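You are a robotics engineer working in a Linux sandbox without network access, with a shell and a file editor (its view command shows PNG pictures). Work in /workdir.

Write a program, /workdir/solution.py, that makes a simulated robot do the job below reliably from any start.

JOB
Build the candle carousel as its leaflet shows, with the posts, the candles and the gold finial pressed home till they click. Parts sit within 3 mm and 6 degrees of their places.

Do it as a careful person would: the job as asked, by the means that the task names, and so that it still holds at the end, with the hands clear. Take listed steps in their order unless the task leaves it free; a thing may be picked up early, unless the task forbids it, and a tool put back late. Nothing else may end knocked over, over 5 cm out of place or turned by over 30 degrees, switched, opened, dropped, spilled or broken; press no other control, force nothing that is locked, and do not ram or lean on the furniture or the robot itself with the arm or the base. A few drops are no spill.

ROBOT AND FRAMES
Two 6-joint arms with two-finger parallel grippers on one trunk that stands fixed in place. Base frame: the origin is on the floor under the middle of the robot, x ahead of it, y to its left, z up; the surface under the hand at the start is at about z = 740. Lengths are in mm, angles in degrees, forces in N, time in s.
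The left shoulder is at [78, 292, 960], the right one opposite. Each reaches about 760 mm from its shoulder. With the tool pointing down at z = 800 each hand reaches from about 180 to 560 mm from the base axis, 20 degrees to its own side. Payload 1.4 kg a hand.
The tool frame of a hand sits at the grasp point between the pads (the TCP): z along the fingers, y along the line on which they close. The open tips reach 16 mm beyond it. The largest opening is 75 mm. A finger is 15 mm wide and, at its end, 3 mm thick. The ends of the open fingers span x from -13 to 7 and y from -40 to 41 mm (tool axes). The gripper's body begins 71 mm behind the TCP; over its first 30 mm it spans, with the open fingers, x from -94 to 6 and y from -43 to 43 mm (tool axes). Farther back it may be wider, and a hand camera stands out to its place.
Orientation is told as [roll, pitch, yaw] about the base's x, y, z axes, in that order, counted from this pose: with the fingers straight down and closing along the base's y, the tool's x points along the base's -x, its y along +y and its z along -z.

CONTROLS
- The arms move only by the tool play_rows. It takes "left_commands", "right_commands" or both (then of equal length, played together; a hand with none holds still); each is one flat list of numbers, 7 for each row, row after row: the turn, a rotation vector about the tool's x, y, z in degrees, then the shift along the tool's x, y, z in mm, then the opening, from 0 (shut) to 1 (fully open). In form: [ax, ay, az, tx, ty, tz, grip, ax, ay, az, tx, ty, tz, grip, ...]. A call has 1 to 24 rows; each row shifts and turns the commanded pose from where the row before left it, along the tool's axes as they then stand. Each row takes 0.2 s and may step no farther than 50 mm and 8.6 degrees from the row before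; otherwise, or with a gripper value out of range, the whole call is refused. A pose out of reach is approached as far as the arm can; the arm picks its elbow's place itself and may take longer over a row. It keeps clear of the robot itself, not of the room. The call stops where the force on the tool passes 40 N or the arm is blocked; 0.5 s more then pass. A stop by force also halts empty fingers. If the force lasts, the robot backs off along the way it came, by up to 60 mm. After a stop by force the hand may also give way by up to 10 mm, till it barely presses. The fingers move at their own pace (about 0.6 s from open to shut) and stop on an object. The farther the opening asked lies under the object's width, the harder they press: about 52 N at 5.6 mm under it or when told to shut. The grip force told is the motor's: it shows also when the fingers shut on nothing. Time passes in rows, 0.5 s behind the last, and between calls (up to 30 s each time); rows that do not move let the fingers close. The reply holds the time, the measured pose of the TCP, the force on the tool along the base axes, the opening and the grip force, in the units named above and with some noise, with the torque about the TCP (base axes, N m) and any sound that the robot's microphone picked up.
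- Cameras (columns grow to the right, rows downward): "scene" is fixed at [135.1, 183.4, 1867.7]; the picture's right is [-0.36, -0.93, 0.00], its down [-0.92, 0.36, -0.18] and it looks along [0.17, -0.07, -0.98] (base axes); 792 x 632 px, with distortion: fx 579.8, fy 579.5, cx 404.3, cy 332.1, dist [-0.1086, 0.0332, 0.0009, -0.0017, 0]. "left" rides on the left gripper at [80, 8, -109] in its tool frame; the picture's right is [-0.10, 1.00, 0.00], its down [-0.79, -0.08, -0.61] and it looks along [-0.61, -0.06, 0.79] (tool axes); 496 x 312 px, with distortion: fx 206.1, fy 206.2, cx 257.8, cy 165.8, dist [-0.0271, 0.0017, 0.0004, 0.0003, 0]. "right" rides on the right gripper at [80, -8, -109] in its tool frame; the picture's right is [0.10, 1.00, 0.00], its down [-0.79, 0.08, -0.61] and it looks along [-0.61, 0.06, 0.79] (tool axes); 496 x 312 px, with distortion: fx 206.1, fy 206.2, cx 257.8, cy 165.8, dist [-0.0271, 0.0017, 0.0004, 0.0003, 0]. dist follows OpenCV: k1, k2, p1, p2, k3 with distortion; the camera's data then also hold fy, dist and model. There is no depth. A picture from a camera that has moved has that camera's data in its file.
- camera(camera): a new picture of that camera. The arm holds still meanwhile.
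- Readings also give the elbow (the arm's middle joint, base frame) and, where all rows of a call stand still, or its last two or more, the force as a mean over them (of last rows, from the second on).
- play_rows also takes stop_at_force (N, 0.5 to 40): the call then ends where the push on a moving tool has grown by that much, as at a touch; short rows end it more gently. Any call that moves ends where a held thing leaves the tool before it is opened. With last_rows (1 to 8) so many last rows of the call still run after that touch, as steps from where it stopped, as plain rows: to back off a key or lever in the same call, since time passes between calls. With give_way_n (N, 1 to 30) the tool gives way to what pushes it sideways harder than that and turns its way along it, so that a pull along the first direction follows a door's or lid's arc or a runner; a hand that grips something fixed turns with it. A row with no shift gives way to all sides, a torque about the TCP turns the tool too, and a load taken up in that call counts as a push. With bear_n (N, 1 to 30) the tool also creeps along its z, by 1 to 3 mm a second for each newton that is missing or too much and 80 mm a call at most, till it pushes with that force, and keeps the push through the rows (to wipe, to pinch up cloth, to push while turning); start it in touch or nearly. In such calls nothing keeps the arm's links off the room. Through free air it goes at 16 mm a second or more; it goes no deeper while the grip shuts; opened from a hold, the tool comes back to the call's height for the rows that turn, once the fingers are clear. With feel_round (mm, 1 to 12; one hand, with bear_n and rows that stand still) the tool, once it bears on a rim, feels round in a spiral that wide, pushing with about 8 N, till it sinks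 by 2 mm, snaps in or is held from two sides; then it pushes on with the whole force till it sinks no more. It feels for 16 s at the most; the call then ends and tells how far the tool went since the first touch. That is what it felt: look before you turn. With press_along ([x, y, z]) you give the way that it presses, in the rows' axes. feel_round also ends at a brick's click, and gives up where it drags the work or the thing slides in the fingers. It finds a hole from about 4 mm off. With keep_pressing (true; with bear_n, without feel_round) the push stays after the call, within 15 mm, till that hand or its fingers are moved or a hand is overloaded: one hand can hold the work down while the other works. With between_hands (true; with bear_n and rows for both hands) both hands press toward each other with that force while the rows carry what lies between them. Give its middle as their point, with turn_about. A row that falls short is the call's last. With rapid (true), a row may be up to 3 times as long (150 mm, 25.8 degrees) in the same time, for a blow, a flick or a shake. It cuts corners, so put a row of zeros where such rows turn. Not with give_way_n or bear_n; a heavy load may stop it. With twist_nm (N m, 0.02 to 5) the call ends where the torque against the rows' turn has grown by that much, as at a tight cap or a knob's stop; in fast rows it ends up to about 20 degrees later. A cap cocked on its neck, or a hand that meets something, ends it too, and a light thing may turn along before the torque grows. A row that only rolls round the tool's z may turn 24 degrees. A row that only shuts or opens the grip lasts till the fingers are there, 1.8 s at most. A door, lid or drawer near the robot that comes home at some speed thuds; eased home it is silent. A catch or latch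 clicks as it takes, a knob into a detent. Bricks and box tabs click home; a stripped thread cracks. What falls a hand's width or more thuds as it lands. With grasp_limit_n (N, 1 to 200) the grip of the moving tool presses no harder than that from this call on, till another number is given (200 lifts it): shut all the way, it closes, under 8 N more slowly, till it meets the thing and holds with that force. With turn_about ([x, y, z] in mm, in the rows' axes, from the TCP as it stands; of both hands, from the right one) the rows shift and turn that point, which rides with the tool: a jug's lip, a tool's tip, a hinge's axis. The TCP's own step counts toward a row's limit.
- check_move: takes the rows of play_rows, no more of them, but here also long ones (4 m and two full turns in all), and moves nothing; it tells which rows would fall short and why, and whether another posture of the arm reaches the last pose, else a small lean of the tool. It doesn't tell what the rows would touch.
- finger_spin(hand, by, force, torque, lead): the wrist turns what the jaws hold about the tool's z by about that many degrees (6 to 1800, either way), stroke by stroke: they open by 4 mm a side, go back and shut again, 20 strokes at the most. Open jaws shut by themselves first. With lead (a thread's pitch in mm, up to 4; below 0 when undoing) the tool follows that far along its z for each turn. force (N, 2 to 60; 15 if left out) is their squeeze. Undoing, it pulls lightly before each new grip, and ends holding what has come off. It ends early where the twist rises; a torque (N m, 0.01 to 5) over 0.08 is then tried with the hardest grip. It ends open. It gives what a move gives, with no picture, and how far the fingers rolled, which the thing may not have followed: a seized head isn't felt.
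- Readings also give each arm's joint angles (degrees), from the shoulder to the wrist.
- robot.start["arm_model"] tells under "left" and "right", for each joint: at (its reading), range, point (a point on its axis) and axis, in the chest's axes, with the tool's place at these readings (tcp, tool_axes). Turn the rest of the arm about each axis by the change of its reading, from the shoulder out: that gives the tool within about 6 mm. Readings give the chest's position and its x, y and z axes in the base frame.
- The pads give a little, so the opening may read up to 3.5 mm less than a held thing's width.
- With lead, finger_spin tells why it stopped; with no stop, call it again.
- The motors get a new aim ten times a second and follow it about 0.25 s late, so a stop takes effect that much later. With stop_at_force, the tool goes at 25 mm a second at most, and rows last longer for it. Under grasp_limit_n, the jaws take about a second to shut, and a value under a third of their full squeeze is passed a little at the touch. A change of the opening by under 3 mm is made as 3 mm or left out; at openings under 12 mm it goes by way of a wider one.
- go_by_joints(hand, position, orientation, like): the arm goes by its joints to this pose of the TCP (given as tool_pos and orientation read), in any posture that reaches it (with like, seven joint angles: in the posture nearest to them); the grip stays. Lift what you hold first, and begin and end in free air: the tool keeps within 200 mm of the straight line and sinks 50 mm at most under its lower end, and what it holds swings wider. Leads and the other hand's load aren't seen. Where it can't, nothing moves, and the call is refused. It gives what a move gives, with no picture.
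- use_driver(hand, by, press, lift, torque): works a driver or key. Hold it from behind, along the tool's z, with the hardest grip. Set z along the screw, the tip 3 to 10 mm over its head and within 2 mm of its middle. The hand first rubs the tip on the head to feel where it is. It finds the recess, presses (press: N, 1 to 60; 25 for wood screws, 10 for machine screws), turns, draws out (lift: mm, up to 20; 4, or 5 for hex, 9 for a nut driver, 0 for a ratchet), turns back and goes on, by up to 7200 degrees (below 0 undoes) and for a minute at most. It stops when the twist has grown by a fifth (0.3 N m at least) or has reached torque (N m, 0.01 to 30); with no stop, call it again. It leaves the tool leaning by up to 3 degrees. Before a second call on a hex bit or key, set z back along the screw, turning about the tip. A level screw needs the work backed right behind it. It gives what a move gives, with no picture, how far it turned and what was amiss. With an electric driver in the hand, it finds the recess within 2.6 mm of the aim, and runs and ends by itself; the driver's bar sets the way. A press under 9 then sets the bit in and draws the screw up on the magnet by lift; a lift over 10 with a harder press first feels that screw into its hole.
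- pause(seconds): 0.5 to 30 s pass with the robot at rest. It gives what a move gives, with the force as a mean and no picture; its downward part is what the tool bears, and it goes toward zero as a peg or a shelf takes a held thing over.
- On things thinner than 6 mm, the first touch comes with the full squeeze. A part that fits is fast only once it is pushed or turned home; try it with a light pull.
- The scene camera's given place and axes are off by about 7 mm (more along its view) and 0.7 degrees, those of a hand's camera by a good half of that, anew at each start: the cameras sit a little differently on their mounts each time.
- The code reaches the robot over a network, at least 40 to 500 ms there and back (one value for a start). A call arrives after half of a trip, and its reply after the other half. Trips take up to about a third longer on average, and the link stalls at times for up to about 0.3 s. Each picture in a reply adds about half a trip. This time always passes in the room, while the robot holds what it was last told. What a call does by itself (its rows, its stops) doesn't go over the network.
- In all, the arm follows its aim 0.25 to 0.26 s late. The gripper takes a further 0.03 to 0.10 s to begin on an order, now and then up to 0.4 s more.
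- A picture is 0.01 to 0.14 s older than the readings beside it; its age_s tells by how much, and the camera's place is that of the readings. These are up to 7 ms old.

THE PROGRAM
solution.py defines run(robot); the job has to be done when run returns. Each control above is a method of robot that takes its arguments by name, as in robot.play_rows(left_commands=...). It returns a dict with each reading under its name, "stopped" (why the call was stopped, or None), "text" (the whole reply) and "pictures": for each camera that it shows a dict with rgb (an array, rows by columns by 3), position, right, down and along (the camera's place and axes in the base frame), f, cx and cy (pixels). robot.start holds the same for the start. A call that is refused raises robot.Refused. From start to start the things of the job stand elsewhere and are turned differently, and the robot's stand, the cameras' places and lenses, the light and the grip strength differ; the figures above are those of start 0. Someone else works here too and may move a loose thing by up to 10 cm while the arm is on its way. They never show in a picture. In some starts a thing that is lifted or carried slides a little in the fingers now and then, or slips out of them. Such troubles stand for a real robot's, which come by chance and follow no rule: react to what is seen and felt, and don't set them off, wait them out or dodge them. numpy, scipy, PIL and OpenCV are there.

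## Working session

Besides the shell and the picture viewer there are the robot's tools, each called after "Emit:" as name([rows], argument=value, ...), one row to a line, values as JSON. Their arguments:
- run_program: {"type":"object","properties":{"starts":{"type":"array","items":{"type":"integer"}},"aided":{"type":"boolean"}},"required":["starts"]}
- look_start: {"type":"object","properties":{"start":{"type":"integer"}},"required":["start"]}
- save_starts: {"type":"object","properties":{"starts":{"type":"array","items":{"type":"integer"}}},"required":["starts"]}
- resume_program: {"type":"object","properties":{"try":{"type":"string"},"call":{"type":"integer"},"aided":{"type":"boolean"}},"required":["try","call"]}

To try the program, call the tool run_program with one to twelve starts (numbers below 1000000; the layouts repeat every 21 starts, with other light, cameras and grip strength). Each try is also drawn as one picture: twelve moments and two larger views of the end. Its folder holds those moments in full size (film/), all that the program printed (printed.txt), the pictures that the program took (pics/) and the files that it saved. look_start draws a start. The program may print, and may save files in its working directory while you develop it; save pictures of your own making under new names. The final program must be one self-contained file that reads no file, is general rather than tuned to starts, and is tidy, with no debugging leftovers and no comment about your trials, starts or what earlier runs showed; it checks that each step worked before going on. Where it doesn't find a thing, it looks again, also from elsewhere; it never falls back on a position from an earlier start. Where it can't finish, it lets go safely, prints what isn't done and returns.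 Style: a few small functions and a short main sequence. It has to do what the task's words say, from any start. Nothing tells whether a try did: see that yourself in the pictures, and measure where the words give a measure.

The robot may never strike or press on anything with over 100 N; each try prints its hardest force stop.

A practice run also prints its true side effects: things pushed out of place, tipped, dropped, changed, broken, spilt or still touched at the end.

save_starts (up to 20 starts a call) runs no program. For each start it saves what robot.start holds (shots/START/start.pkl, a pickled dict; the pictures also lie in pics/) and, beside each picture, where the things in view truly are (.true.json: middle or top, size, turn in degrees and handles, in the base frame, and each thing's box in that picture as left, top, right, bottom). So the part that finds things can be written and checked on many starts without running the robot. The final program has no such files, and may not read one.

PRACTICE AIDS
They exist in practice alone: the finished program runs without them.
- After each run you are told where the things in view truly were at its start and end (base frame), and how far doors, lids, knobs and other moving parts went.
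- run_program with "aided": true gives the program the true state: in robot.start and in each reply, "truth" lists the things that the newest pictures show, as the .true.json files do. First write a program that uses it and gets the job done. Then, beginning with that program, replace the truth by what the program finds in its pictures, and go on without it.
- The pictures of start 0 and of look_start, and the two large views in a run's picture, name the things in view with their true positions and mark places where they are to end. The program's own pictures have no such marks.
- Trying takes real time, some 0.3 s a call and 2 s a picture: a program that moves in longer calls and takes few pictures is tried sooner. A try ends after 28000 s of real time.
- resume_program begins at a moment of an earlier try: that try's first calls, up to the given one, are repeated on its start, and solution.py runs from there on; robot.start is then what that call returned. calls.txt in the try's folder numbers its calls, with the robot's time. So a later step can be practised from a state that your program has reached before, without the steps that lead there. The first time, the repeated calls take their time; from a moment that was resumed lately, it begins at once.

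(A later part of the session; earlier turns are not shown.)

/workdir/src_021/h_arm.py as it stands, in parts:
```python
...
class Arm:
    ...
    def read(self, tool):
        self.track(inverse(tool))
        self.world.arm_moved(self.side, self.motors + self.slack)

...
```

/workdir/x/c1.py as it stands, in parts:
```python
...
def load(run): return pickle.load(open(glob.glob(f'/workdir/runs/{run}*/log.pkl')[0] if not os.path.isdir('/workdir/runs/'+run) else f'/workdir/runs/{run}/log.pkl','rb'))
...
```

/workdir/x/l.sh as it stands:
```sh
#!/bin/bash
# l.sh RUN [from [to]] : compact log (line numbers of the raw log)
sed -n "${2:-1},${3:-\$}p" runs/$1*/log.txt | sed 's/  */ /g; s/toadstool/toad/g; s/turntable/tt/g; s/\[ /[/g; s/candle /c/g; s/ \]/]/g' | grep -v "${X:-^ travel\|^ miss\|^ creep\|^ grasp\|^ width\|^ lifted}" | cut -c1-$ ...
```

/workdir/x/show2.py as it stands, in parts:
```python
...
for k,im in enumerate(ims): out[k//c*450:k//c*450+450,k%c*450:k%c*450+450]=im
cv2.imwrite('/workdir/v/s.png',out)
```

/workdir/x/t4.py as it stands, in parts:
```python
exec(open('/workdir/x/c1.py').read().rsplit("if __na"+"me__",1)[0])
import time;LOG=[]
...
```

Emit:
run_program(starts=[4,6,7,10,12,15,16,20], aided=true)

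```text
start 4: the program ran to its end; ended at 885 s after 439 calls; force stops 0; side effects: none; picture: runs/021_start4/film.png
truly, at the start (base frame, mm): carousel base middle [494.0, 31.0, 768.0], turned 92.0 degrees; carousel turntable middle [520.0, 276.0, 829.0], turned 113.0 degrees; wooden fir tree middle [386.0, 446.0, 771.0], turned -102.0 degrees; wooden toadstool middle [264.0, 272.0, 763.0], turned -86.0 degrees; wooden toadstool middle [383.0, 285.0, 763.0], turned -166.0 degrees; green bridge middle [324.0, 111.0, 747.0], turned 101.0 degrees; carousel fan wheel middle [321.0, -298.0, 752.0], turned -132.0 degrees; turned post middle [557.0, -189.0, 818.0], turned -96.0 degrees; turned post middle [551.0, -249.0, 818.0], turned -96.0 degrees; red carousel candle middle [503.0, -124.0, 778.0], turned -96.0 degrees; red carousel candle middle [497.0, -183.0, 778.0], turned -96.0 degrees; red carousel candle middle [491.0, -243.0, 778.0], turned -96.0 degrees; red carousel candle middle [563.0, -130.0, 778.0], turned -96.0 degrees; gold finial middle [248.0, 364.0, 751.0], turned -29.0 degrees; drilled storage block middle [527.0, -186.0, 751.0], turned -96.0 degrees; carousel leaflet middle [738.0, -29.0, 873.0], turned -86.0 degrees
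truly, at the end (base frame, mm): carousel base middle [494.0, 31.0, 768.0], turned 92.0 degrees; carousel turntable middle [494.0, 31.0, 855.0], turned -138.0 degrees; wooden fir tree middle [473.0, 55.0, 805.0], turned -163.0 degrees; wooden toadstool middle [526.0, 37.0, 797.0], turned 23.0 degrees; wooden toadstool middle [483.0, 0.0, 797.0], turned -97.0 degrees; green bridge middle [398.0, 425.0, 747.0], turned -132.0 degrees; carousel fan wheel middle [321.0, -298.0, 752.0], turned -132.0 degrees; turned post middle [491.0, 109.0, 833.0], turned -76.0 degrees; turned post middle [497.0, -47.0, 833.0], turned -76.0 degrees; red carousel candle middle [554.0, 92.0, 793.0], turned -156.0 degrees; red carousel candle middle [434.0, -29.0, 793.0], turned -35.0 degrees; red carousel candle middle [558.0, -24.0, 793.0], turned -87.0 degrees; red carousel candle middle [430.0, 87.0, 793.0], turned -75.0 degrees; gold finial middle [248.0, 364.0, 751.0], turned -29.0 degrees
the base is not where it was
the base is not where it was
the base is not where it was
the base is not where it was
the base is not where it was
the base is not where it was
the base is not where it was
the base is not where it was
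the base is not where it was
the base is not where it was
the bridge slipped out of the fingers
OPEN ['bridge', 'fan', 'finial']

start 6: the program ran to its end; ended at 873 s after 458 calls; force stops 0; side effects: none; picture: runs/021_start6/film.png
truly, at the start (base frame, mm): carousel base middle [465.0, -50.0, 768.0], turned -90.0 degrees; carousel turntable middle [476.0, 180.0, 829.0], turned 19.0 degrees; wooden fir tree middle [386.0, -190.0, 771.0], turned -33.0 degrees; wooden toadstool middle [456.0, 292.0, 763.0], turned 147.0 degrees; wooden toadstool middle [629.0, 108.0, 763.0], turned 104.0 degrees; green bridge middle [317.0, -92.0, 747.0], turned 98.0 degrees; carousel fan wheel middle [422.0, -461.0, 752.0], turned 162.0 degrees; turned post middle [614.0, -273.0, 818.0], turned -94.0 degrees; turned post middle [610.0, -333.0, 818.0], turned -94.0 degrees; red carousel candle middle [559.0, -209.0, 778.0], turned -94.0 degrees; red carousel candle middle [554.0, -269.0, 778.0], turned -94.0 degrees; red carousel candle middle [550.0, -329.0, 778.0], turned -94.0 degrees; red carousel candle middle [618.0, -213.0, 778.0], turned -94.0 degrees; gold finial middle [287.0, 56.0, 751.0], turned 159.0 degrees; drilled storage block middle [584.0, -271.0, 751.0], turned -94.0 degrees
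truly, at the end (base frame, mm): carousel base middle [465.0, -50.0, 768.0], turned -90.0 degrees; carousel turntable middle [465.0, -50.0, 855.0], turned 1.0 degrees; wooden fir tree middle [466.0, -83.0, 805.0], turned 3.0 degrees; wooden toadstool middle [436.0, -34.0, 797.0], turned 118.0 degrees; wooden toadstool middle [493.0, -33.0, 797.0], turned 14.0 degrees; green bridge middle [466.0, -49.0, 897.0], turned 90.0 degrees; carousel fan wheel middle [465.0, -50.0, 923.0], turned -137.0 degrees; turned post middle [465.0, 28.0, 833.0], turned -84.0 degrees; turned post middle [465.0, -128.0, 833.0], turned -64.0 degrees; red carousel candle middle [403.0, -108.0, 793.0], turned -114.0 degrees; red carousel candle middle [527.0, -108.0, 793.0], turned -83.0 degrees; red carousel candle middle [403.0, 8.0, 793.0], turned -66.0 degrees; red carousel candle middle [527.0, 8.0, 793.0], turned -14.0 degrees; gold finial middle [465.0, -50.0, 953.0], turned -149.0 degrees
the finial is not where it was
the finial is not where it was
OPEN []

start 7: the program ran to its end; ended at 1056 s after 488 calls; force stops 0; side effects: none; picture: runs/021_start7/film.png
truly, at the start (base frame, mm): carousel base middle [483.0, 98.0, 768.0], turned -96.0 degrees; carousel turntable middle [451.0, 311.0, 829.0], turned 166.0 degrees; wooden fir tree middle [313.0, 406.0, 771.0], turned -97.0 degrees; wooden toadstool middle [416.0, 430.0, 763.0], turned 121.0 degrees; wooden toadstool middle [593.0, 378.0, 763.0], turned -158.0 degrees; green bridge middle [299.0, 229.0, 747.0], turned 103.0 degrees; carousel fan wheel middle [357.0, -118.0, 752.0], turned 75.0 degrees; turned post middle [585.0, -160.0, 818.0], turned -95.0 degrees; turned post middle [580.0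, -219.0, 818.0], turned -95.0 degrees; red carousel candle middle [531.0, -94.0, 778.0], turned -95.0 degrees; red carousel candle middle [526.0, -154.0, 778.0], turned -95.0 degrees; red carousel candle middle [520.0, -214.0, 778.0], turned -95.0 degrees; red carousel candle middle [591.0, -100.0, 778.0], turned -95.0 degrees; gold finial middle [631.0, 272.0, 751.0], turned -157.0 degrees
truly, at the end (base frame, mm): carousel base middle [483.0, 82.0, 768.0], turned -109.0 degrees; carousel turntable middle [483.0, 82.0, 855.0], turned 70.0 degrees; wooden fir tree middle [458.0, 61.0, 805.0], turned -65.0 degrees; wooden toadstool middle [477.0, 114.0, 797.0], turned 13.0 degrees; wooden toadstool middle [514.0, 71.0, 797.0], turned 24.0 degrees; green bridge middle [483.0, 82.0, 897.0], turned 71.0 degrees; carousel fan wheel middle [483.0, 82.0, 923.0], turned 83.0 degrees; turned post middle [457.0, 9.0, 833.0], turned -46.0 degrees; turned post middle [508.0, 156.0, 833.0], turned -94.0 degrees; red carousel candle middle [405.0, 48.0, 793.0], turned -66.0 degrees; red carousel candle middle [522.0, 7.0, 793.0], turned -25.0 degrees; red carousel candle middle [560.0, 117.0, 793.0], turned -35.0 degrees; red carousel candle middle [443.0, 158.0, 793.0], turned -56.0 degrees; gold finial middle [483.0, 82.0, 953.0], turned 175.0 degrees
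the toadstool 2 sits badly in the fingers
OPEN []

start 10: the program ran to its end; ended at 1378 s after 815 calls; force stops 0; side effects: none; picture: runs/021_start10/film.png
truly, at the start (base frame, mm): carousel base middle [489.0, 42.0, 768.0], turned -104.0 degrees; carousel turntable middle [549.0, 316.0, 829.0], turned -85.0 degrees; wooden fir tree middle [276.0, 287.0, 771.0], turned -102.0 degrees; wooden toadstool middle [441.0, 286.0, 763.0], turned -62.0 degrees; wooden toadstool middle [416.0, 223.0, 763.0], turned -4.0 degrees; green bridge middle [290.0, 150.0, 747.0], turned -65.0 degrees; carousel fan wheel middle [441.0, -206.0, 752.0], turned -167.0 degrees; turned post middle [629.0, -200.0, 818.0], turned -93.0 degrees; turned post middle [626.0, -260.0, 818.0], turned -93.0 degrees; red carousel candle middle [573.0, -137.0, 778.0], turned -93.0 degrees; red carousel candle middle [569.0, -197.0, 778.0], turned -93.0 degrees; red carousel candle middle [566.0, -257.0, 778.0], turned -93.0 degrees; red carousel candle middle [633.0, -140.0, 778.0], turned -93.0 degrees; gold finial middle [577.0, 216.0, 751.0], turned 51.0 degrees; drilled storage block middle [599.0, -199.0, 751.0], turned -93.0 degrees
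truly, at the end (base frame, mm): carousel base middle [489.0, 42.0, 768.0], turned -104.0 degrees; carousel turntable middle [489.0, 42.0, 855.0], turned 107.0 degrees; wooden fir tree middle [465.0, 64.0, 805.0], turned 110.0 degrees; wooden toadstool middle [482.0, 10.0, 797.0], turned -102.0 degrees; wooden toadstool middle [521.0, 51.0, 797.0], turned -173.0 degrees; green bridge middle [490.0, 42.0, 897.0], turned -104.0 degrees; carousel fan wheel middle [489.0, 42.0, 923.0], turned -147.0 degrees; turned post middle [508.0, 118.0, 833.0], turned -93.0 degrees; turned post middle [471.0, -34.0, 833.0], turned -73.0 degrees; red carousel candle middle [443.0, 113.0, 793.0], turned -43.0 degrees; red carousel candle middle [563.0, 84.0, 793.0], turned -33.0 degrees; red carousel candle middle [536.0, -29.0, 793.0], turned -93.0 degrees; red carousel candle middle [415.0, 0.0, 793.0], turned -53.0 degrees; gold finial middle [489.0, 42.0, 953.0], turned 37.0 degrees
the toadstool 2 sits badly in the fingers
the toadstool 2 sits badly in the fingers
the toadstool 2 sits badly in the fingers
the toadstool 2 sits badly in the fingers
the toadstool 2 sits badly in the fingers
the toadstool 2 sits badly in the fingers
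the toadstool 2 sits badly in the fingers
the toadstool 2 sits badly in the fingers
the finial did not go into its seat
the finial did not go into its seat
OPEN []

start 12: the program ran to its end; ended at 1277 s after 612 calls; force stops 0; side effects: none; picture: runs/021_start12/film.png
truly, at the start (base frame, mm): carousel base middle [460.0, 135.0, 768.0], turned -83.0 degrees; carousel turntable middle [555.0, 373.0, 829.0], turned 95.0 degrees; wooden fir tree middle [279.0, 329.0, 771.0], turned -99.0 degrees; wooden toadstool middle [401.0, 458.0, 763.0], turned 164.0 degrees; wooden toadstool middle [343.0, 474.0, 763.0], turned 66.0 degrees; green bridge middle [265.0, 152.0, 747.0], turned -60.0 degrees; carousel fan wheel middle [347.0, -111.0, 752.0], turned -8.0 degrees; turned post middle [592.0, -107.0, 818.0], turned -88.0 degrees; turned post middle [594.0, -167.0, 818.0], turned -88.0 degrees; red carousel candle middle [530.0, -49.0, 778.0], turned -88.0 degrees; red carousel candle middle [532.0, -109.0, 778.0], turned -88.0 degrees; red carousel candle middle [534.0, -169.0, 778.0], turned -88.0 degrees; red carousel candle middle [590.0, -47.0, 778.0], turned -88.0 degrees; gold finial middle [372.0, 298.0, 751.0], turned 80.0 degrees
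truly, at the end (base frame, mm): carousel base middle [460.0, 135.0, 768.0], turned -83.0 degrees; carousel turntable middle [459.0, 135.0, 855.0], turned -47.0 degrees; wooden fir tree middle [436.0, 112.0, 805.0], turned -118.0 degrees; wooden toadstool middle [491.0, 125.0, 797.0], turned -24.0 degrees; wooden toadstool middle [452.0, 166.0, 797.0], turned -46.0 degrees; green bridge middle [461.0, 134.0, 897.0], turned -83.0 degrees; carousel fan wheel middle [459.0, 135.0, 923.0], turned 41.0 degrees; turned post middle [450.0, 212.0, 833.0], turned -30.0 degrees; turned post middle [469.0, 58.0, 833.0], turned -78.0 degrees; red carousel candle middle [528.0, 85.0, 793.0], turned -129.0 degrees; red carousel candle middle [514.0, 200.0, 793.0], turned -140.0 degrees; red carousel candle middle [405.0, 70.0, 793.0], turned -38.0 degrees; red carousel candle middle [391.0, 185.0, 793.0], turned -57.0 degrees; gold finial middle [459.0, 135.0, 953.0], turned -142.0 degrees
the post 2 did not click
the post 2 did not click
OPEN []

start 15: the program ran to its end; ended at 932 s after 411 calls; force stops 0; side effects: none; picture: runs/021_start15/film.png
truly, at the start (base frame, mm): carousel base middle [530.0, 78.0, 768.0], turned -101.0 degrees; carousel turntable middle [475.0, 316.0, 829.0], turned 86.0 degrees; wooden fir tree middle [301.0, 323.0, 771.0], turned 51.0 degrees; wooden toadstool middle [472.0, 466.0, 763.0], turned 161.0 degrees; wooden toadstool middle [336.0, 249.0, 763.0], turned -119.0 degrees; green bridge middle [318.0, 99.0, 747.0], turned 77.0 degrees; carousel fan wheel middle [364.0, -225.0, 752.0], turned -40.0 degrees; turned post middle [598.0, -190.0, 818.0], turned -106.0 degrees; turned post middle [580.0,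 -247.0, 818.0], turned -106.0 degrees; red carousel candle middle [557.0, -115.0, 778.0], turned -106.0 degrees; red carousel candle middle [540.0, -173.0, 778.0], turned -106.0 degrees; red carousel candle middle [523.0, -230.0, 778.0], turned -106.0 degrees; red carousel candle middle [615.0, -132.0, 778.0], turned -106.0 degrees; gold finial middle [390.0, 299.0, 751.0], turned 95.0 degrees; drilled storage block middle [569.0, -181.0, 751.0], turned -106.0 degrees
truly, at the end (base frame, mm): carousel base middle [497.0, 63.0, 768.0], turned -96.0 degrees; carousel turntable middle [497.0, 62.0, 855.0], turned 46.0 degrees; wooden fir tree middle [521.0, 39.0, 805.0], turned 72.0 degrees; wooden toadstool middle [505.0, 95.0, 797.0], turned 48.0 degrees; wooden toadstool middle [466.0, 54.0, 797.0], turned -151.0 degrees; green bridge middle [347.0, -39.0, 747.0], turned -10.0 degrees; carousel fan wheel middle [364.0, -225.0, 752.0], turned -40.0 degrees; turned post middle [489.0, -15.0, 833.0], turned -108.0 degrees; turned post middle [506.0, 140.0, 833.0], turned -97.0 degrees; red carousel candle middle [565.0, 114.0, 793.0], turned -168.0 degrees; red carousel candle middle [553.0, -2.0, 793.0], turned -118.0 degrees; red carousel candle middle [430.0, 12.0, 793.0], turned -56.0 degrees; red carousel candle middle [442.0, 127.0, 793.0], turned -99.0 degrees; gold finial middle [390.0, 299.0, 751.0], turned 95.0 degrees
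the turntable is not where it was
the base is not where it was
the base is not where it was
the right hand has no free way
the base is not where it was
the right hand has no free way
the base is not where it was
the right hand has no free way
the base is not where it was
the right hand has no free way
the base is not where it was
the right hand has no free way
the base is not where it was
the right hand has no free way
the base is not where it was
the right hand has no free way
OPEN ['bridge', 'fan', 'finial']

start 16: the program ran to its end; ended at 981 s after 578 calls; force stops 0; side effects: none; picture: runs/021_start16/film.png
truly, at the start (base frame, mm): carousel base middle [540.0, 27.0, 768.0], turned 96.0 degrees; carousel turntable middle [490.0, 220.0, 829.0], turned 96.0 degrees; wooden fir tree middle [351.0, 268.0, 771.0], turned 29.0 degrees; wooden toadstool middle [556.0, 340.0, 763.0], turned 58.0 degrees; wooden toadstool middle [367.0, 185.0, 763.0], turned -140.0 degrees; green bridge middle [412.0, -222.0, 747.0], turned 87.0 degrees; carousel fan wheel middle [291.0, -260.0, 752.0], turned 76.0 degrees; turned post middle [601.0, -227.0, 818.0], turned -81.0 degrees; turned post middle [611.0, -286.0, 818.0], turned -81.0 degrees; red carousel candle middle [533.0, -177.0, 778.0], turned -81.0 degrees; red carousel candle middle [542.0, -236.0, 778.0], turned -81.0 degrees; red carousel candle middle [552.0, -296.0, 778.0], turned -81.0 degrees; red carousel candle middle [592.0, -168.0, 778.0], turned -81.0 degrees; gold finial middle [277.0, 16.0, 751.0], turned 36.0 degrees; drilled storage block middle [572.0, -232.0, 751.0], turned -81.0 degrees
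truly, at the end (base frame, mm): carousel base middle [522.0, 46.0, 768.0], turned 101.0 degrees; carousel turntable middle [522.0, 46.0, 855.0], turned -52.0 degrees; wooden fir tree middle [496.0, 26.0, 805.0], turned 2.0 degrees; wooden toadstool middle [552.0, 33.0, 797.0], turned -130.0 degrees; wooden toadstool middle [517.0, 78.0, 797.0], turned 71.0 degrees; green bridge middle [523.0, 46.0, 897.0], turned 101.0 degrees; carousel fan wheel middle [522.0, 45.0, 923.0], turned 120.0 degrees; turned post middle [508.0, 123.0, 833.0], turned -52.0 degrees; turned post middle [537.0, -31.0, 833.0], turned -50.0 degrees; red carousel candle middle [472.0, -23.0, 793.0], turned -5.0 degrees; red carousel candle middle [451.0, 91.0, 793.0], turned -37.0 degrees; red carousel candle middle [573.0, 114.0, 793.0], turned -139.0 degrees; gold finial middle [522.0, 46.0, 953.0], turned 148.0 degrees
the bridge is not where it was
the left hand did not arrive
OPEN []

start 20: the program ran to its end; ended at 642 s after 253 calls; force stops 0; side effects: none; picture: runs/021_start20/film.png
truly, at the start (base frame, mm): carousel base middle [462.0, 160.0, 768.0], turned -100.0 degrees; carousel turntable middle [478.0, 396.0, 829.0], turned -161.0 degrees; wooden fir tree middle [339.0, 455.0, 771.0], turned -150.0 degrees; wooden toadstool middle [338.0, 384.0, 763.0], turned -14.0 degrees; wooden toadstool middle [503.0, 532.0, 763.0], turned -152.0 degrees; green bridge middle [279.0, 160.0, 747.0], turned 106.0 degrees; carousel fan wheel middle [294.0, -202.0, 752.0], turned -117.0 degrees; turned post middle [545.0, -104.0, 818.0], turned -93.0 degrees; turned post middle [541.0, -164.0, 818.0], turned -93.0 degrees; red carousel candle middle [488.0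, -41.0, 778.0], turned -93.0 degrees; red carousel candle middle [485.0, -101.0, 778.0], turned -93.0 degrees; red carousel candle middle [481.0, -161.0, 778.0], turned -93.0 degrees; red carousel candle middle [548.0, -44.0, 778.0], turned -93.0 degrees; gold finial middle [353.0, -41.0, 751.0], turned 174.0 degrees; drilled storage block middle [515.0, -102.0, 751.0], turned -93.0 degrees; carousel leaflet middle [719.0, 35.0, 873.0], turned -93.0 degrees
truly, at the end (base frame, mm): carousel base middle [445.0, 141.0, 768.0], turned -96.0 degrees; carousel turntable middle [444.0, 141.0, 855.0], turned 153.0 degrees; wooden fir tree middle [423.0, 165.0, 805.0], turned 114.0 degrees; wooden toadstool middle [459.0, 171.0, 797.0], turned -163.0 degrees; wooden toadstool middle [412.0, 139.0, 797.0], turned 158.0 degrees; green bridge middle [279.0, 160.0, 747.0], turned 106.0 degrees; carousel fan wheel middle [294.0, -202.0, 752.0], turned -117.0 degrees; turned post middle [545.0, -104.0, 818.0], turned -93.0 degrees; turned post middle [541.0, -164.0, 818.0], turned -93.0 degrees; red carousel candle middle [488.0, -41.0, 778.0], turned -93.0 degrees; red carousel candle middle [485.0, -101.0, 778.0], turned -93.0 degrees; red carousel candle middle [481.0, -161.0, 778.0], turned -93.0 degrees; red carousel candle middle [548.0, -44.0, 778.0], turned -93.0 degrees; gold finial middle [353.0, -41.0, 751.0], turned 174.0 degrees
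the toadstool 1 is not where it was
no hand can take the tree to its seat
no hand can take the tree to its seat
no hand can take the tree to its seat
no hand can take the tree to its seat
no hand can take the tree to its seat
no hand can take the tree to its seat
no hand can take the tree to its seat
no hand can take the tree to its seat
no hand can take the tree to its seat
no hand can take the tree to its seat
OPEN ['tree', 'post 1', 'post 2', 'candle 1', 'candle 2', 'candle 3', 'candle 4', 'bridge', 'fan', 'finial']
```

```bash
cd /workdir; n=$(grep -n '^bridge' runs/021_start4/log.txt | head -1 | cut -d: -f1); x/l.sh 021_start4 $n $((n+32)) | cut -c1-200; echo; n=$(grep -n '^bridge' runs/021_start15/log.txt | head -1 | cut -d: -f1); x/l.sh 021_start15 $n $((n+34)); grep -n -B6 -A12 SLIPPED runs/021_start4/log.txt | cut -c1-160
```

```text
bridge 92 left 42 t 601.0
 look 93 bridge 0.92 0.7/0.1
 look 94 bridge 0.77 0.8/0.3
 look 95 bridge 0.91 0.6/0.6
 in hand [0.47 0.04 -0.36 -0.03 -0.05 0.31]
 try bridge (0, 0) 64
 look 96 bridge 0.73 0.0/0.0
TROUBLE the base is not where it was
 survey left 97 block 0.96, fan 0.74, c1 0.96, bridge 0.72
 survey scene 98 base 0.58, block 0.99, fan 0.97, finial 0.85, tt 0.53, post 1 0.55, post 2 0.00, c2 0.57, c4 0.80, toad 2 0.86, tree 0.82, bridge 0.50
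 try bridge (0, 0) 64
 look 99 bridge 0.73 0.0/0.0
TROUBLE the base is not where it was
 survey left 100 block 1.00, fan 0.72, c1 0.96, bridge 0.73
 survey scene 101 base 0.58, block 0.99, fan 0.98, finial 0.88, tt 0.53, post 1 0.55, post 2 0.00, c2 0.59, c4 0.84, toad 2 0.86, tree 0.85, bridge 0.52
 look 102 bridge 0.94 0.0/0.0
 look 103 bridge 0.98 0.8/0.2
 survey scene 104 base 0.83, block 1.00, fan 0.96, bridge 1.00, finial 0.82, tt 0.58, post 1 0.58, post 2 0.66, c1 0.69, c2 0.54, c3 0.61, c4 0.85, toad 1 0.71, toad 2 0.
bridge 85 left 42 t 664.7
 look 105 bridge 0.97 1.2/0.0
 look 106 bridge 0.98 0.9/0.1

bridge 93 right 42 t 760.8
 look 102 bridge 0.95 3.1/3.1
 look 103 bridge 0.95 1.0/0.3
 look 104 bridge 0.92 0.1/0.1
 in hand [0.08 0.06 0.07 0.03 -0.02 -0.11]
 try bridge (0, 0) 64
 look 105 bridge 0.92 0.0/0.0
TROUBLE the base is not where it was
 survey right 106 c3 0.94, bridge 0.92
 survey scene 107 base 0.84, block 0.93, fan 0.87, finial 0.91, tt 0.81, post 1 0.84, post 2 0.78, c1 0.98, c2 0.90, c3 0.93, c4 0.92, toad 1 0.78, toad 2 0.84, tree 0.92
 try bridge (0, 0) 63
 look 108 bridge 0.90 0.0/0.0
TROUBLE the base is not where it was
 survey right 109 c3 0.84, bridge 0.89
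 survey scene 110 base 0.83, block 0.94, fan 0.87, finial 0.93, tt 0.81, post 1 0.86, post 2 0.78, c1 0.98, c2 0.87, c3 0.95, c4 0.92, toad 1 0.78, toad 2 0.84, tree 0.92
TROUBLE the right hand has no free way
 survey right 111 c3 0.94, bridge 0.93
 survey scene 112 base 0.84, block 0.94, fan 0.87, finial 0.98, tt 0.81, post 1 0.84, post 2 0.78, c1 0.98, c2 0.90, c3 0.95, c4 0.92, toad 1 0.78, toad 2 0.84, tree 0.92
 try bridge (0, 0) 62
 look 113 bridge 0.89 0.0/0.0
TROUBLE the base is not where it was
 survey right 114 c3 0.90, bridge 0.90
 survey scene 115 base 0.83, block 0.94, fan 0.87, finial 0.98, tt 0.81, post 1 0.83, post 2 0.78, c1 0.98, c2 0.90, c3 0.95, c4 0.92, toad 1 0.78, toad 2 0.84, tree 0.92
TROUBLE the right hand has no free way
 survey right 116 c3 0.84, bridge 0.90
 survey scene 117 base 0.82, block 0.94, fan 0.87, finial 0.98, tt 0.80, post 1 0.84, post 2 0.78, c1 0.98, c2 0.90, c3 0.95, c4 0.92, toad 1 0.78, toad 2 0.84, tree 0.92
 try bridge (0, 0) 62
515-   travel right 1 err [ 1.15  0.98 -0.18] t 856.1 
516-   survey right 148 base 0.83, block 0.90, turntable 0.60, post 1 0.72, post 2 0.80, candle 1 0.89, candle 2 0.86, candle 3 0.92, candle 4 0.99, toadstool 1
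517-   travel right 1 err [1.24 0.2  2.22] t 865.9 
518-   survey scene 149 base 0.83, block 1.00, fan 0.96, finial 0.85, turntable 0.60, post 1 0.60, post 2 0.67, candle 1 0.74, candle 2 0.63, candle 3 0.61, can
519-   !! stopped in row 24 (left hand): the held thing left the tool; the commanded pose is now the measured one
520-   travel left 1 err [ 22.37 229.6   55.28] t 874.2 stopped in row 24 (left hand): the held thing left the tool; the commanded pose is now the measured one
521:SLIPPED bridge [396.08 429.64 835.44] 
522-   travel left 1 err [ 0.32  0.87 -1.23] t 885.0 
```

```bash
cd /workdir && cat > x/pics.py <<'EOF'
# pics.py RUN:idx ... : whole hand pictures (turned upright) side by side
exec(open('/workdir/x/c1.py').read().rsplit("if __na"+"me__",1)[0]);C={};ims=[]
for a in sys.argv[1:]:
    r,i=a.split(':');L=C.setdefault(r,None) or load(r);C[r]=L;e=L[int(i)];im=np.ascontiguousarray((255*(e['pic']['rgb'][...,::-1]/255.)**.75).astype(np.uint8))
    im=cv2.rotate(im,cv2.ROTATE_180) if e['side']!='scene' else cv2.resize(im[100:520,60:728],(496,312));cv2.putText(im,a[4:],(4,16),0,.55,(0,0,255),2);ims.append(im)
c=min(3,len(ims));ims+=[ims[0]*0]*(-len(ims)%c);cv2.imwrite('/workdir/v/s.png',np.vstack([np.hstack(ims[k:k+c]) for k in range(0,len(ims),c)]))
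EOF
for s in 6 7 10 12 16; do echo == $s; awk '/^bridge/{p=1} /^fan/{p=0} p' runs/021_start$s/log.txt | sed 's/  */ /g; s/toadstool/toad/g; s/turntable/tt/g; s/\[ /[/g; s/candle /c/g' | grep -v '^ travel\|^ miss\|^ creep\|^ grasp\|^ width\|^ lifted\|in hand\|survey\|look [0-9]* bridge\|spin of' | cut -c1-150 | head -22; done
```

```text
== 6
bridge 97 right 42 t 620.9
 try bridge (0, 0) 69
 look 110 base 0.85 0.2/0.0, tt 0.88 0.1/0.0, bridge 0.92 0.0/0.0
 look 111 base 0.85 0.8/0.0, tt 0.74 0.3/0.0, toad 1 0.84 0.1/0.0, toad 2 0.47 0.2/0.0, bridge 0.89 0.0/0.0
 hover [1.98 0.13 28.67] tilt 1.3 yaw -0.0 F [4. 0. 1.] t 649.9 
 look 112 base 0.86 0.7/0.0, tt 0.83 0.4/0.0, post 1 0.35 0.0/0.0, toad 1 0.47 0.1/0.0, toad 2 0.57 0.0/0.0, bridge 0.90 0.0/0.0
 look 113 base 0.87 0.0/0.0, tt 0.81 0.1/0.0, post 1 0.29 0.0/0.0, toad 1 0.43 0.0/0.0, toad 2 0.57 0.0/0.0, bridge 0.91 0.0/0.0
 drop [0.44 -0.18 14.23] tilt 0.2 yaw -0.1 F [1. 0. 1.] t 655.7 
 sink [0.16 -0.18 9.57] tilt 0.0 yaw -0.1 F [2. 1. -0.] t 657.9 
 sink [1.19 -0.22 -0.36] tilt 0.2 yaw -0.1 F [-0. -0. 2.] t 659.6 
 look 114 base 0.95 0.3/0.0, tt 0.77 0.2/0.0, post 1 0.75 0.2/0.0, toad 1 0.42 0.0/0.0, bridge 0.87 0.0/0.0
 in [1.08 0.24 -0.29] tilt 0.1 yaw -0.1 F [-2. -0. -0.] t 660.6 
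 look 115 base 0.79 0.6/0.0, tt 0.83 0.3/0.0, post 1 0.77 0.2/0.0, toad 1 0.53 0.0/0.0, bridge 0.98 1.0/1.0
 seated bridge [-0.16 0.71 -0.64 -0.21 -0.4 0.07] clicked False True
 search finial 0.19 None [451.51 -481.92 751.13]
== 7
bridge 102 right 42 t 742.6
 try bridge (0, 0) 70
 look 119 base 0.87 1.6/0.0, tt 0.71 0.2/0.0, bridge 0.97 0.0/0.0
 look 120 base 0.91 0.9/0.0, tt 0.70 0.3/0.0, bridge 0.96 0.0/0.0
 hover [0.16 -0.95 29.5 ] tilt 1.0 yaw -0.3 F [4. 3. 1.] t 772.8 
 look 121 base 0.91 1.1/0.0, tt 0.95 0.2/0.0, post 1 0.71 0.1/0.0, toad 2 1.00 0.0/0.0, bridge 0.98 0.0/0.0
 look 122 base 1.00 0.5/0.0, tt 0.90 0.1/0.0, post 1 0.50 0.0/0.0, toad 2 1.00 0.0/0.0, bridge 0.97 0.0/0.0
 drop [1.23 -0.57 17.67] tilt 0.6 yaw 0.1 F [-3. -2. 1.] t 793.8 
 sink [-0.89 -0.41 6.71] tilt 0.1 yaw -0.0 F [0. 1. 0.] t 795.9 
 sink [0.02 0.03 -1.12] tilt 0.2 yaw -0.0 F [1. 1. 3.] t 797.8 
 look 123 base 0.97 0.2/0.0, tt 0.81 0.1/0.0, post 1 0.83 0.2/0.0, toad 2 0.78 0.0/0.0, tree 0.95 0.0/0.0, bridge 0.93 0.0/0.0
 in [0.74 0.08 -0.5 ] tilt 0.3 yaw -0.1 F [-0. -0. 0.] t 799.1 
 look 124 base 0.92 0.6/0.0, tt 0.84 0.4/0.0, post 1 0.81 0.4/0.0, toad 2 0.71 0.0/0.0, tree 0.93 0.0/0.0, bridge 0.98 0.5/0.5
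 seated bridge [0.16 -0.28 -0.34 0.45 -0.08 -0.02] clicked False True
== 10
bridge 100 right 42 t 908.9
 try bridge (0, 0) 71
 look 177 base 0.92 1.1/0.0, tt 0.66 0.2/0.0, tree 0.73 0.2/0.0, bridge 0.93 0.0/0.0
 look 178 base 0.82 0.9/0.0, tt 0.77 0.3/0.0, toad 1 0.94 0.0/0.0, tree 0.77 0.1/0.0, bridge 0.95 0.0/0.0
 hover [-0.79 -0.01 27.12] tilt 0.9 yaw -0.0 F [4. 2. -0.] t 933.9 
 look 179 base 0.88 1.1/0.0, tt 0.90 0.1/0.0, post 2 0.63 0.2/0.0, toad 1 0.72 0.0/0.0, tree 0.85 0.0/0.0, bridge 0.93 0.0/0.0
 look 180 base 0.90 0.4/0.0, tt 0.78 0.2/0.0, post 2 0.74 0.1/0.0, toad 1 0.62 0.0/0.0, tree 0.96 0.0/0.0, bridge 0.94 0.0/0.0
 drop [0.02 -0.66 14.86] tilt 0.3 yaw -0.1 F [-4. -3. -1.] t 939.9 
 sink [-0.41 -0.14 7.53] tilt 0.1 yaw 0.1 F [9. 5. 0.] t 942.1 
 sink [-0.29 -0.2 -1.6 ] tilt 0.2 yaw 0.1 F [2. 1. 4.] t 943.6 
 look 181 base 0.91 0.5/0.0, tt 0.77 0.2/0.0, post 2 0.80 0.1/0.0, toad 1 0.52 0.0/0.0, tree 0.88 0.0/0.0, bridge 0.96 0.0/0.0
 in [-0.13 0.37 -0.36] tilt 0.3 yaw -0.1 F [-1. -0. -0.] t 944.6 
 look 182 base 0.79 0.7/0.0, tt 0.85 0.5/0.0, tree 0.92 0.1/0.0, bridge 0.99 0.6/0.5
 seated bridge [0.08 0.17 -0.5 -0.2 0.02 -0.03] clicked False True
 search block 0.11 None [205.81 -336.12 751.19]
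== 12
bridge 98 left 35 t 973.7
 try bridge (0, 0) 69
 look 154 base 0.72 0.4/0.0, bridge 0.95 0.0/0.0
 look 155 base 0.87 0.3/0.0, bridge 0.97 0.0/0.0
 hover [-0.31 -0.2 28.51] tilt 1.3 yaw -0.1 F [3. -1. 1.] t 1025.1 
 look 156 base 0.89 0.4/0.0, tt 0.78 0.4/0.0, toad 2 0.87 0.1/0.0, bridge 0.89 0.0/0.0
 look 157 base 0.96 0.2/0.0, tt 0.85 0.3/0.0, toad 2 0.83 0.1/0.0, bridge 0.87 0.0/0.0
 drop [-1.49 -0.14 12.56] tilt 0.3 yaw -0.5 F [-2. 0. -1.] t 1038.1 
 sink [-0.48 -0.25 11.05] tilt 0.2 yaw -0.1 F [-3. -0. -0.] t 1040.2 
 sink [-0.85 -0.22 -1.23] tilt 0.3 yaw -0.0 F [1. -1. 2.] t 1042.5 
 look 158 base 0.90 0.2/0.0, tt 0.83 0.1/0.0, toad 2 0.62 0.3/0.0, bridge 0.93 0.0/0.0
 in [-0.27 -0.43 -0.6 ] tilt 0.2 yaw 0.0 F [2. -0. 0.] t 1043.8 
 look 159 base 0.89 0.8/0.0, tt 0.92 0.1/0.0, toad 2 0.71 0.0/0.0, tree 1.00 0.0/0.0, bridge 0.98 0.4/0.4
 seated bridge [-0.09 0.27 -0.3 -0.38 0.08 0.2 ] clicked False True
== 16
bridge 91 left 42 t 707.4
TROUBLE the bridge is not where it was
 search finial 0.20 None [279.84 16.73 751.05]
bridge 84 left 42 t 734.5
 try bridge (0, 0) 70
 look 129 base 0.93 0.7/0.0, bridge 0.95 0.0/0.0
 look 130 base 0.88 1.5/0.0, bridge 0.95 0.0/0.0
 hover [-1.04 -0.17 28.47] tilt 0.6 yaw -0.3 F [5. -1. 1.] t 761.5 
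 look 131 base 0.90 0.4/0.0, tt 0.68 0.2/0.0, toad 2 0.50 0.2/0.0, bridge 0.91 0.0/0.0
 look 132 base 0.92 0.4/0.0, tt 0.77 0.2/0.0, toad 2 0.60 0.2/0.0, bridge 0.89 0.0/0.0
 drop [-0.91 -0.44 10.71] tilt 1.0 yaw 0.0 F [-2. -0. 0.] t 775.3 
 sink [-1.5 -0.02 8.03] tilt 0.2 yaw -0.2 F [7. -2. 1.] t 777.8 
 sink [0.19 -0.43 -1.31] tilt 0.3 yaw -0.1 F [2. -0. 4.] t 779.6 
 look 133 base 0.96 0.5/0.0, tt 0.73 2.2/2.5, post 2 0.89 0.7/0.0, toad 2 0.57 0.7/0.0, bridge 0.91 0.0/0.0
 in [0.71 -1.59 -0.19] tilt 0.3 yaw -0.0 F [-4. 1. -2.] t 780.6 
 look 134 base 0.83 0.6/0.0, tt 0.85 2.1/2.1, toad 2 0.62 0.1/0.0, bridge 0.97 0.8/0.8
 seated bridge [-0.06 -0.63 0.33 0.33 -0.13 -0.07] clicked False True
```

```bash
cd /workdir && python3 x/pics.py 021_start4:96 021_start15:105 021_start16:129 021_start6:110 021_start6:112 021_start12:156
```

```text
(no output)
```

View /workdir/v/s.png

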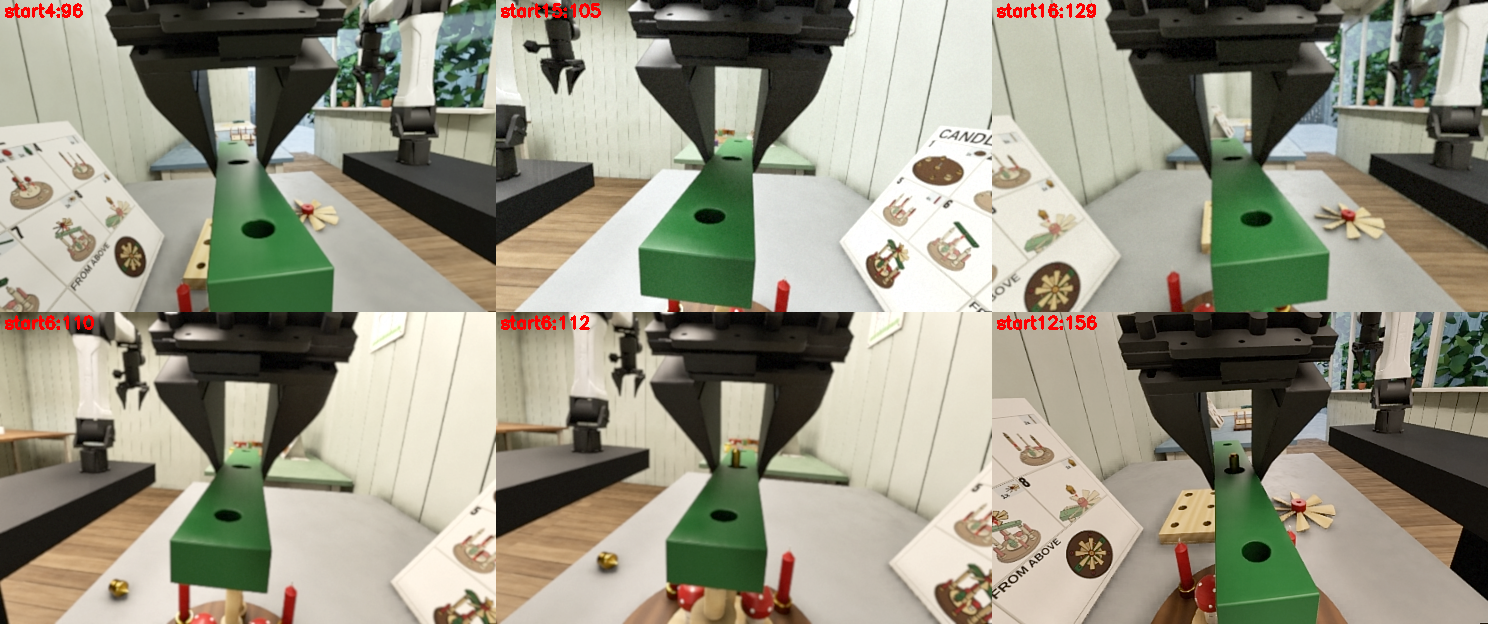

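```bash
cd /workdir && n=$(grep -n 'TROUBLE no hand' runs/021_start20/log.txt | head -1 | cut -d: -f1); X='^ travel\|^ miss\|^ creep\|^ grasp\|^ width\|^ lifted\|^ sink\|^ drop\|^ hover' W=210 x/l.sh 021_start20 $((n-42)) $((n+3))
```

```text
 look 45 base 0.80 0.6/0.0, tt 0.78 0.1/0.0, toad 2 0.02 0.0/0.0, tree 0.74 0.0/0.0
 in [2.48 -1.35 0.58] tilt 0.5 F [2. 0. 0.] t 325.8 
 look 46 base 0.78 0.2/0.0, tt 0.84 0.9/0.8, toad 2 0.03 0.0/0.0, tree 0.93 7.4/3.2
 seated tree [2.68 -1.39 0.57 0.31 0.03 -0.03] clicked False True
 survey scene 47 base 0.95, block 0.98, fan 0.98, bridge 0.59, toad 1 0.60, finial 0.88, c4 0.00, tt 0.72, post 1 0.62, post 2 0.70, c1 0.85, c2 0.73, c3 0.66
 search c4 0.00 None None
 survey left 48 block 0.95, c4 0.00, post 1 0.87, post 2 0.83, c1 0.98, c2 0.95, c3 0.94
 search c4 0.85 block [543.62 -40.16 780.83]
 search toad 1 0.01 None [617.7 -78.81 753.7]
TROUBLE the toad 1 is not where it was
 survey left 49 block 0.99, fan 0.81, post 1 0.79, post 2 0.81, c1 1.00, c2 0.88, c3 0.93, c4 0.95
 search toad 1 0.04 None [663.68 133.2 753.97]
 survey scene 50 base 0.64, block 0.61, fan 0.96, bridge 0.38, finial 0.74, tt 0.48, post 1 0.68, c1 0.76, c2 0.00, c3 0.61, c4 0.00, toad 2 0.00, tree 0.72
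 search bridge 0.11 None [252.32 234.13 746.8]
 search c2 0.00 None None
 search c4 0.00 None None
 spin of tt 172 0.47 next 0.41
 search toad 1 0.83 None [453.1 173.78 796.14]
 survey scene 51 base 0.64, block 0.61, fan 0.97, bridge 0.39, toad 1 0.92, finial 0.76, tt 0.53, post 1 0.65, c1 0.76, c2 0.00, c3 0.61, c4 0.00, toad 2 0.86, tree 0.00
 search bridge 0.11 None [252.35 234.09 746.8]
 search c2 0.00 None None
 search c4 0.00 None None
 spin of tt -2 0.49 next 0.46
 search tree 0.69 None [416.91 168.58 803.95]
 survey left 52 base 0.91, block 0.97, tree 0.91, finial 0.63, tt 0.76, post 1 0.96, post 2 0.90, c1 1.00, c2 0.97, c3 0.96, c4 1.00, toad 2 0.96
 search toad 1 0.75 tt [452.96 174.11 797.13]
 survey scene 53 base 0.71, block 0.96, fan 0.97, bridge 0.40, tree 0.00, finial 0.86, tt 0.11, post 1 0.65, post 2 0.70, c1 0.81, c2 0.79, c3 0.66, c4 0.74, toad 2 0.00
 search bridge 0.05 None [295.14 89.99 746.78]
 search tree 0.04 None [678.62 138.21 752.64]
 search tt 0.05 None [204.68 -512.49 768.54]
 spin of tt -168 0.13 next 0.11
 search toad 2 0.03 None [644.61 145.22 762.86]
 survey left 54 base 0.92, block 1.00, fan 0.52, finial 0.63, tt 0.84, post 1 0.96, c1 0.96, c2 0.96, c3 0.97, toad 1 0.68, toad 2 0.81
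 search tree 0.82 None [417.3 167.79 803.95]
tree None t 376.1
TROUBLE no hand can take the tree to its seat
 survey left 55 base 0.93, block 0.98, fan 0.78, tree 0.84, finial 0.68, tt 0.83, post 1 0.88, post 2 0.88, c1 1.00, c2 1.00, c3 0.96, toad 1 0.90, toad 2 0.90
 survey scene 56 base 0.95, block 0.98, fan 0.96, bridge 0.99, tree 0.83, finial 0.86, tt 0.66, post 1 0.66, post 2 0.69, c1 0.85, c2 0.73, c3 0.73, c4 0.74, toad 1 0.88, toad 2 0.92
```

```bash
cd /workdir && n=$(grep -n 'TROUBLE the toadstool 2 sits' runs/021_start10/log.txt | head -1 | cut -d: -f1); W=150 x/l.sh 021_start10 $((n-22)) $((n+14)); n=$(grep -n 'TROUBLE the toadstool 2 sits' runs/021_start7/log.txt | head -1 | cut -d: -f1); echo; W=150 x/l.sh 021_start7 $((n-10)) $((n+2))
```

```text
 look 29 toad 2 0.86 0.3/0.0
 look 30 toad 2 0.74 0.6/0.1
 look 31 toad 2 0.80 1.0/1.0
 in hand [-0.74 -0.33 -0.59 0.28 0.04 -0.29]
 try toad 2 (0, 0) 61
 spin of tt 0 0.61 next 0.30
 look 32 base 0.76 1.6/0.3, tt 0.78 0.3/0.2, toad 1 0.67 0.2/0.1, toad 2 0.71 0.3/0.3
 hover [1.58 0.61 17.68] tilt 0.7 F [-1. -0. 1.] t 233.9 
 spin of tt 0 0.56 next 0.33
 look 33 base 0.78 0.7/0.1, tt 0.75 0.2/0.1, toad 1 0.67 0.1/0.0, toad 2 0.59 0.1/0.1
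 drop [-2.07 0.73 5.6] tilt 0.6 F [-3. -0. 1.] t 236.6 
 sink [-2.61 0.05 1.68] tilt 0.3 F [-3. 0. 1.] t 238.2 
 sink [1.7 -0.2 0.84] tilt 0.6 F [-2. 0. 0.] t 239.3 
 look 34 base 0.73 0.6/0.0, tt 0.75 0.4/0.1, toad 1 0.61 0.1/0.1, tree 0.85 0.4/0.4, toad 2 0.40 0.0/0.0
 find hold 0.43 0.43 [0. 0. 0.]
TROUBLE the toad 2 sits badly in the fingers
 survey left 35 base 0.74, block 0.94, fan 0.74, bridge 0.85, tt 0.70, post 1 0.89, post 2 0.86, c1 0.94, c2 1.00, c4 0.95, toad 1 0.68, toad 2 0.62
 survey scene 36 base 0.88, block 0.97, fan 0.91, bridge 0.58, finial 0.23, tt 0.50, post 1 0.65, post 2 0.72, c1 0.81, c2 0.73, c3 0.73, c4 0.79, toa
 search finial 0.06 None [583.05 234.61 751.07]
 try toad 2 (0, 0) 60
 spin of tt 0 0.60 next 0.34
 look 37 base 0.72 0.2/0.0, tt 0.75 0.2/0.0, toad 1 0.66 0.1/0.0, toad 2 0.73 0.1/0.1
 hover [1.15 0.24 17.78] tilt 0.6 F [-0. 1. 1.] t 251.8 
 spin of tt 0 0.58 next 0.34
 look 38 base 0.78 0.6/0.0, tt 0.75 0.2/0.0, toad 1 0.70 0.0/0.0, toad 2 0.60 0.0/0.0
 drop [-0.89 -0.01 8.8] tilt 0.1 F [1. 0. 1.] t 254.5 
 sink [-1.28 -0.18 1.13] tilt 0.3 F [-3. 1. 1.] t 256.1 
 sink [2.47 -0.15 0.41] tilt 0.5 F [1. -1. 1.] t 257.5 

 look 33 base 0.67 0.3/0.0, tt 0.70 0.0/0.0, toad 1 0.62 0.1/0.0, toad 2 0.58 0.1/0.1
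 drop [0.67 0.2 9.15] tilt 0.2 F [2. 0. 2.] t 251.6 
 sink [1. -0.08 3.36] tilt 0.2 F [1. 0. 1.] t 253.7 
 sink [0.41 -0.04 -0.54] tilt 0.2 F [2. -0. 3.] t 255.2 
 look 34 base 0.70 0.5/0.0, tt 0.68 1.5/1.4, toad 1 0.65 0.5/0.0, toad 2 0.39 0.0/0.0
 find hold 0.41 0.41 [0. 0. 0.]
TROUBLE the toad 2 sits badly in the fingers
 survey left 35 base 0.68, block 0.97, fan 0.65, bridge 0.85, tt 0.71, post 1 0.91, post 2 0.90, c2 0.94, c4 0.94, toad 1 0.69, toad 2 0.60
 survey scene 36 base 0.77, block 0.94, fan 0.96, bridge 0.42, tree 0.89, finial 0.62, tt 0.59, post 1 0.78, post 2 0.66, c1 0.75, c2 0.67, c3 0.60, c
```

```bash
cd /workdir && n=$(grep -n 'TROUBLE no hand' runs/021_start20/log.txt | head -1 | cut -d: -f1); X='^ travel\|^ miss\|^ creep\|^ grasp\|^ width\|^ lifted\|^ sink\|^ drop\|^ hover\|search\|in hand' W=190 x/l.sh 021_start20 1 $((n-42)) | awk '/^toad|^tree/{p=1} p' | head -48; python3 x/show2.py 021_start10 33:toadstool_2 34:toadstool_2 @021_start7 34:toadstool_2 @021_start20 45:turntable
```

```text
toad 1 109 left 46 t 143.0
 look 18 toad 1 0.92 0.4/0.0
 look 19 toad 1 0.94 0.6/0.1
 look 20 toad 1 0.93 0.5/0.5
 try toad 1 (0, 0) 68
 spin of tt 0 0.67 next 0.11
 look 21 base 0.85 1.3/0.1, tt 0.87 0.7/0.7, toad 1 0.93 0.1/0.1
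 spin of tt 0 0.59 next 0.07
 look 22 base 0.82 0.7/0.0, tt 0.86 0.5/0.4, toad 1 0.83 0.1/0.1
 look 23 base 0.83 0.2/0.0, tt 0.84 0.1/0.0, toad 1 0.89 0.1/0.1
 look 24 base 0.76 0.6/0.0, tt 0.89 1.2/1.1, toad 1 0.87 0.0/0.0
 in [1.28 -0.22 0.06] tilt 0.6 F [0. -1. -0.] t 189.9 
 look 25 base 0.88 0.3/0.0, tt 0.90 1.4/1.4, toad 1 0.95 1.3/0.8
 seated toad 1 [0.54 -0.42 0.28 0.49 -0.22 -0.01] clicked False True
 survey scene 26 base 0.90, block 0.72, fan 0.97, bridge 0.17, toad 2 0.88, tree 0.89, finial 0.83, c4 0.00, tt 0.74, post 1 0.64, post 2 0.67, c1 0.79, c2 0.73, c3 0.66
toad 2 104 left 46 t 197.1
 look 27 toad 2 0.85 1.3/0.1
 look 28 toad 2 0.84 0.4/0.0
 look 29 toad 2 0.84 0.7/0.7
 try toad 2 (0, 0) 65
 spin of tt 0 0.66 next 0.24
 look 30 base 0.79 0.7/0.1, tt 0.86 0.1/0.1, toad 1 0.71 0.3/0.3, toad 2 0.89 0.2/0.2
 spin of tt 0 0.58 next 0.29
 look 31 base 0.73 0.3/0.0, tt 0.80 0.1/0.0, toad 1 0.76 0.2/0.0, toad 2 0.83 0.3/0.3
 look 32 base 0.74 0.5/0.0, tt 0.86 1.3/1.2, toad 1 0.69 0.4/0.1, toad 2 0.55 0.2/0.2
 in [0.67 -0.01 0.32] tilt 0.7 F [-0. 0. 0.] t 235.4 
 look 33 base 0.90 0.5/0.0, tt 0.91 1.1/1.1, toad 1 0.78 0.2/0.1, toad 2 0.76 0.3/0.3
 seated toad 2 [0.05 -0.03 0.1 -0.61 0.34 -0.01] clicked False True
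 survey scene 34 base 0.88, block 0.95, fan 0.97, bridge 0.70, tree 0.89, finial 0.88, c4 0.00, tt 0.70, post 1 0.62, post 2 0.69, c1 0.85, c2 0.79, c3 0.66, toad 1 0.80
tree None t 242.5
 spin -91.6723464889235 left 10
 look 35 base 0.90 0.4/0.0, toad 1 0.80 0.3/0.1, toad 2 0.74 0.9/0.5, tt 0.76 0.2/0.1
 look 36 base 0.84 0.3/0.0, toad 1 0.91 0.1/0.0, toad 2 0.76 0.2/0.1, tt 0.73 0.2/0.0
 spun [0.47 -1.82 25.51] [-5.9, 2.5, -2.8] 10.8 
 spin of tt -2 0.72 next 0.20
 look 37 base 0.91 0.9/0.0, tt 0.83 0.4/0.3, toad 1 1.00 0.5/0.1, toad 2 0.82 0.2/0.1
 survey scene 38 base 0.46, block 0.96, fan 0.97, bridge 0.26, tree 0.89, finial 0.86, tt 0.09, post 1 0.67, post 2 0.67, c1 0.81, c2 0.72, c3 0.61, toad 1 0.02, toad 2 0.00
 spin of tt -18 0.03 next 0.02
 spin of tt 105 0.04 next 0.02
tree 105 left 46 t 269.8
 look 39 tree 0.89 0.5/0.0
 look 40 tree 0.81 0.2/0.1
 look 41 tree 0.78 0.4/0.4
 try tree (0, 0) 68
 spin of tt 7 0.32 next 0.22
 look 42 base 0.89 1.6/0.0, tt 0.75 0.6/0.5, tree 0.79 0.1/0.1
 spin of tt -2 0.08 next 0.10
 look 43 base 0.73 0.4/0.0, tt 0.72 1.1/1.1, toad 2 0.14 0.0/0.0, tree 0.74 0.0/0.0
```

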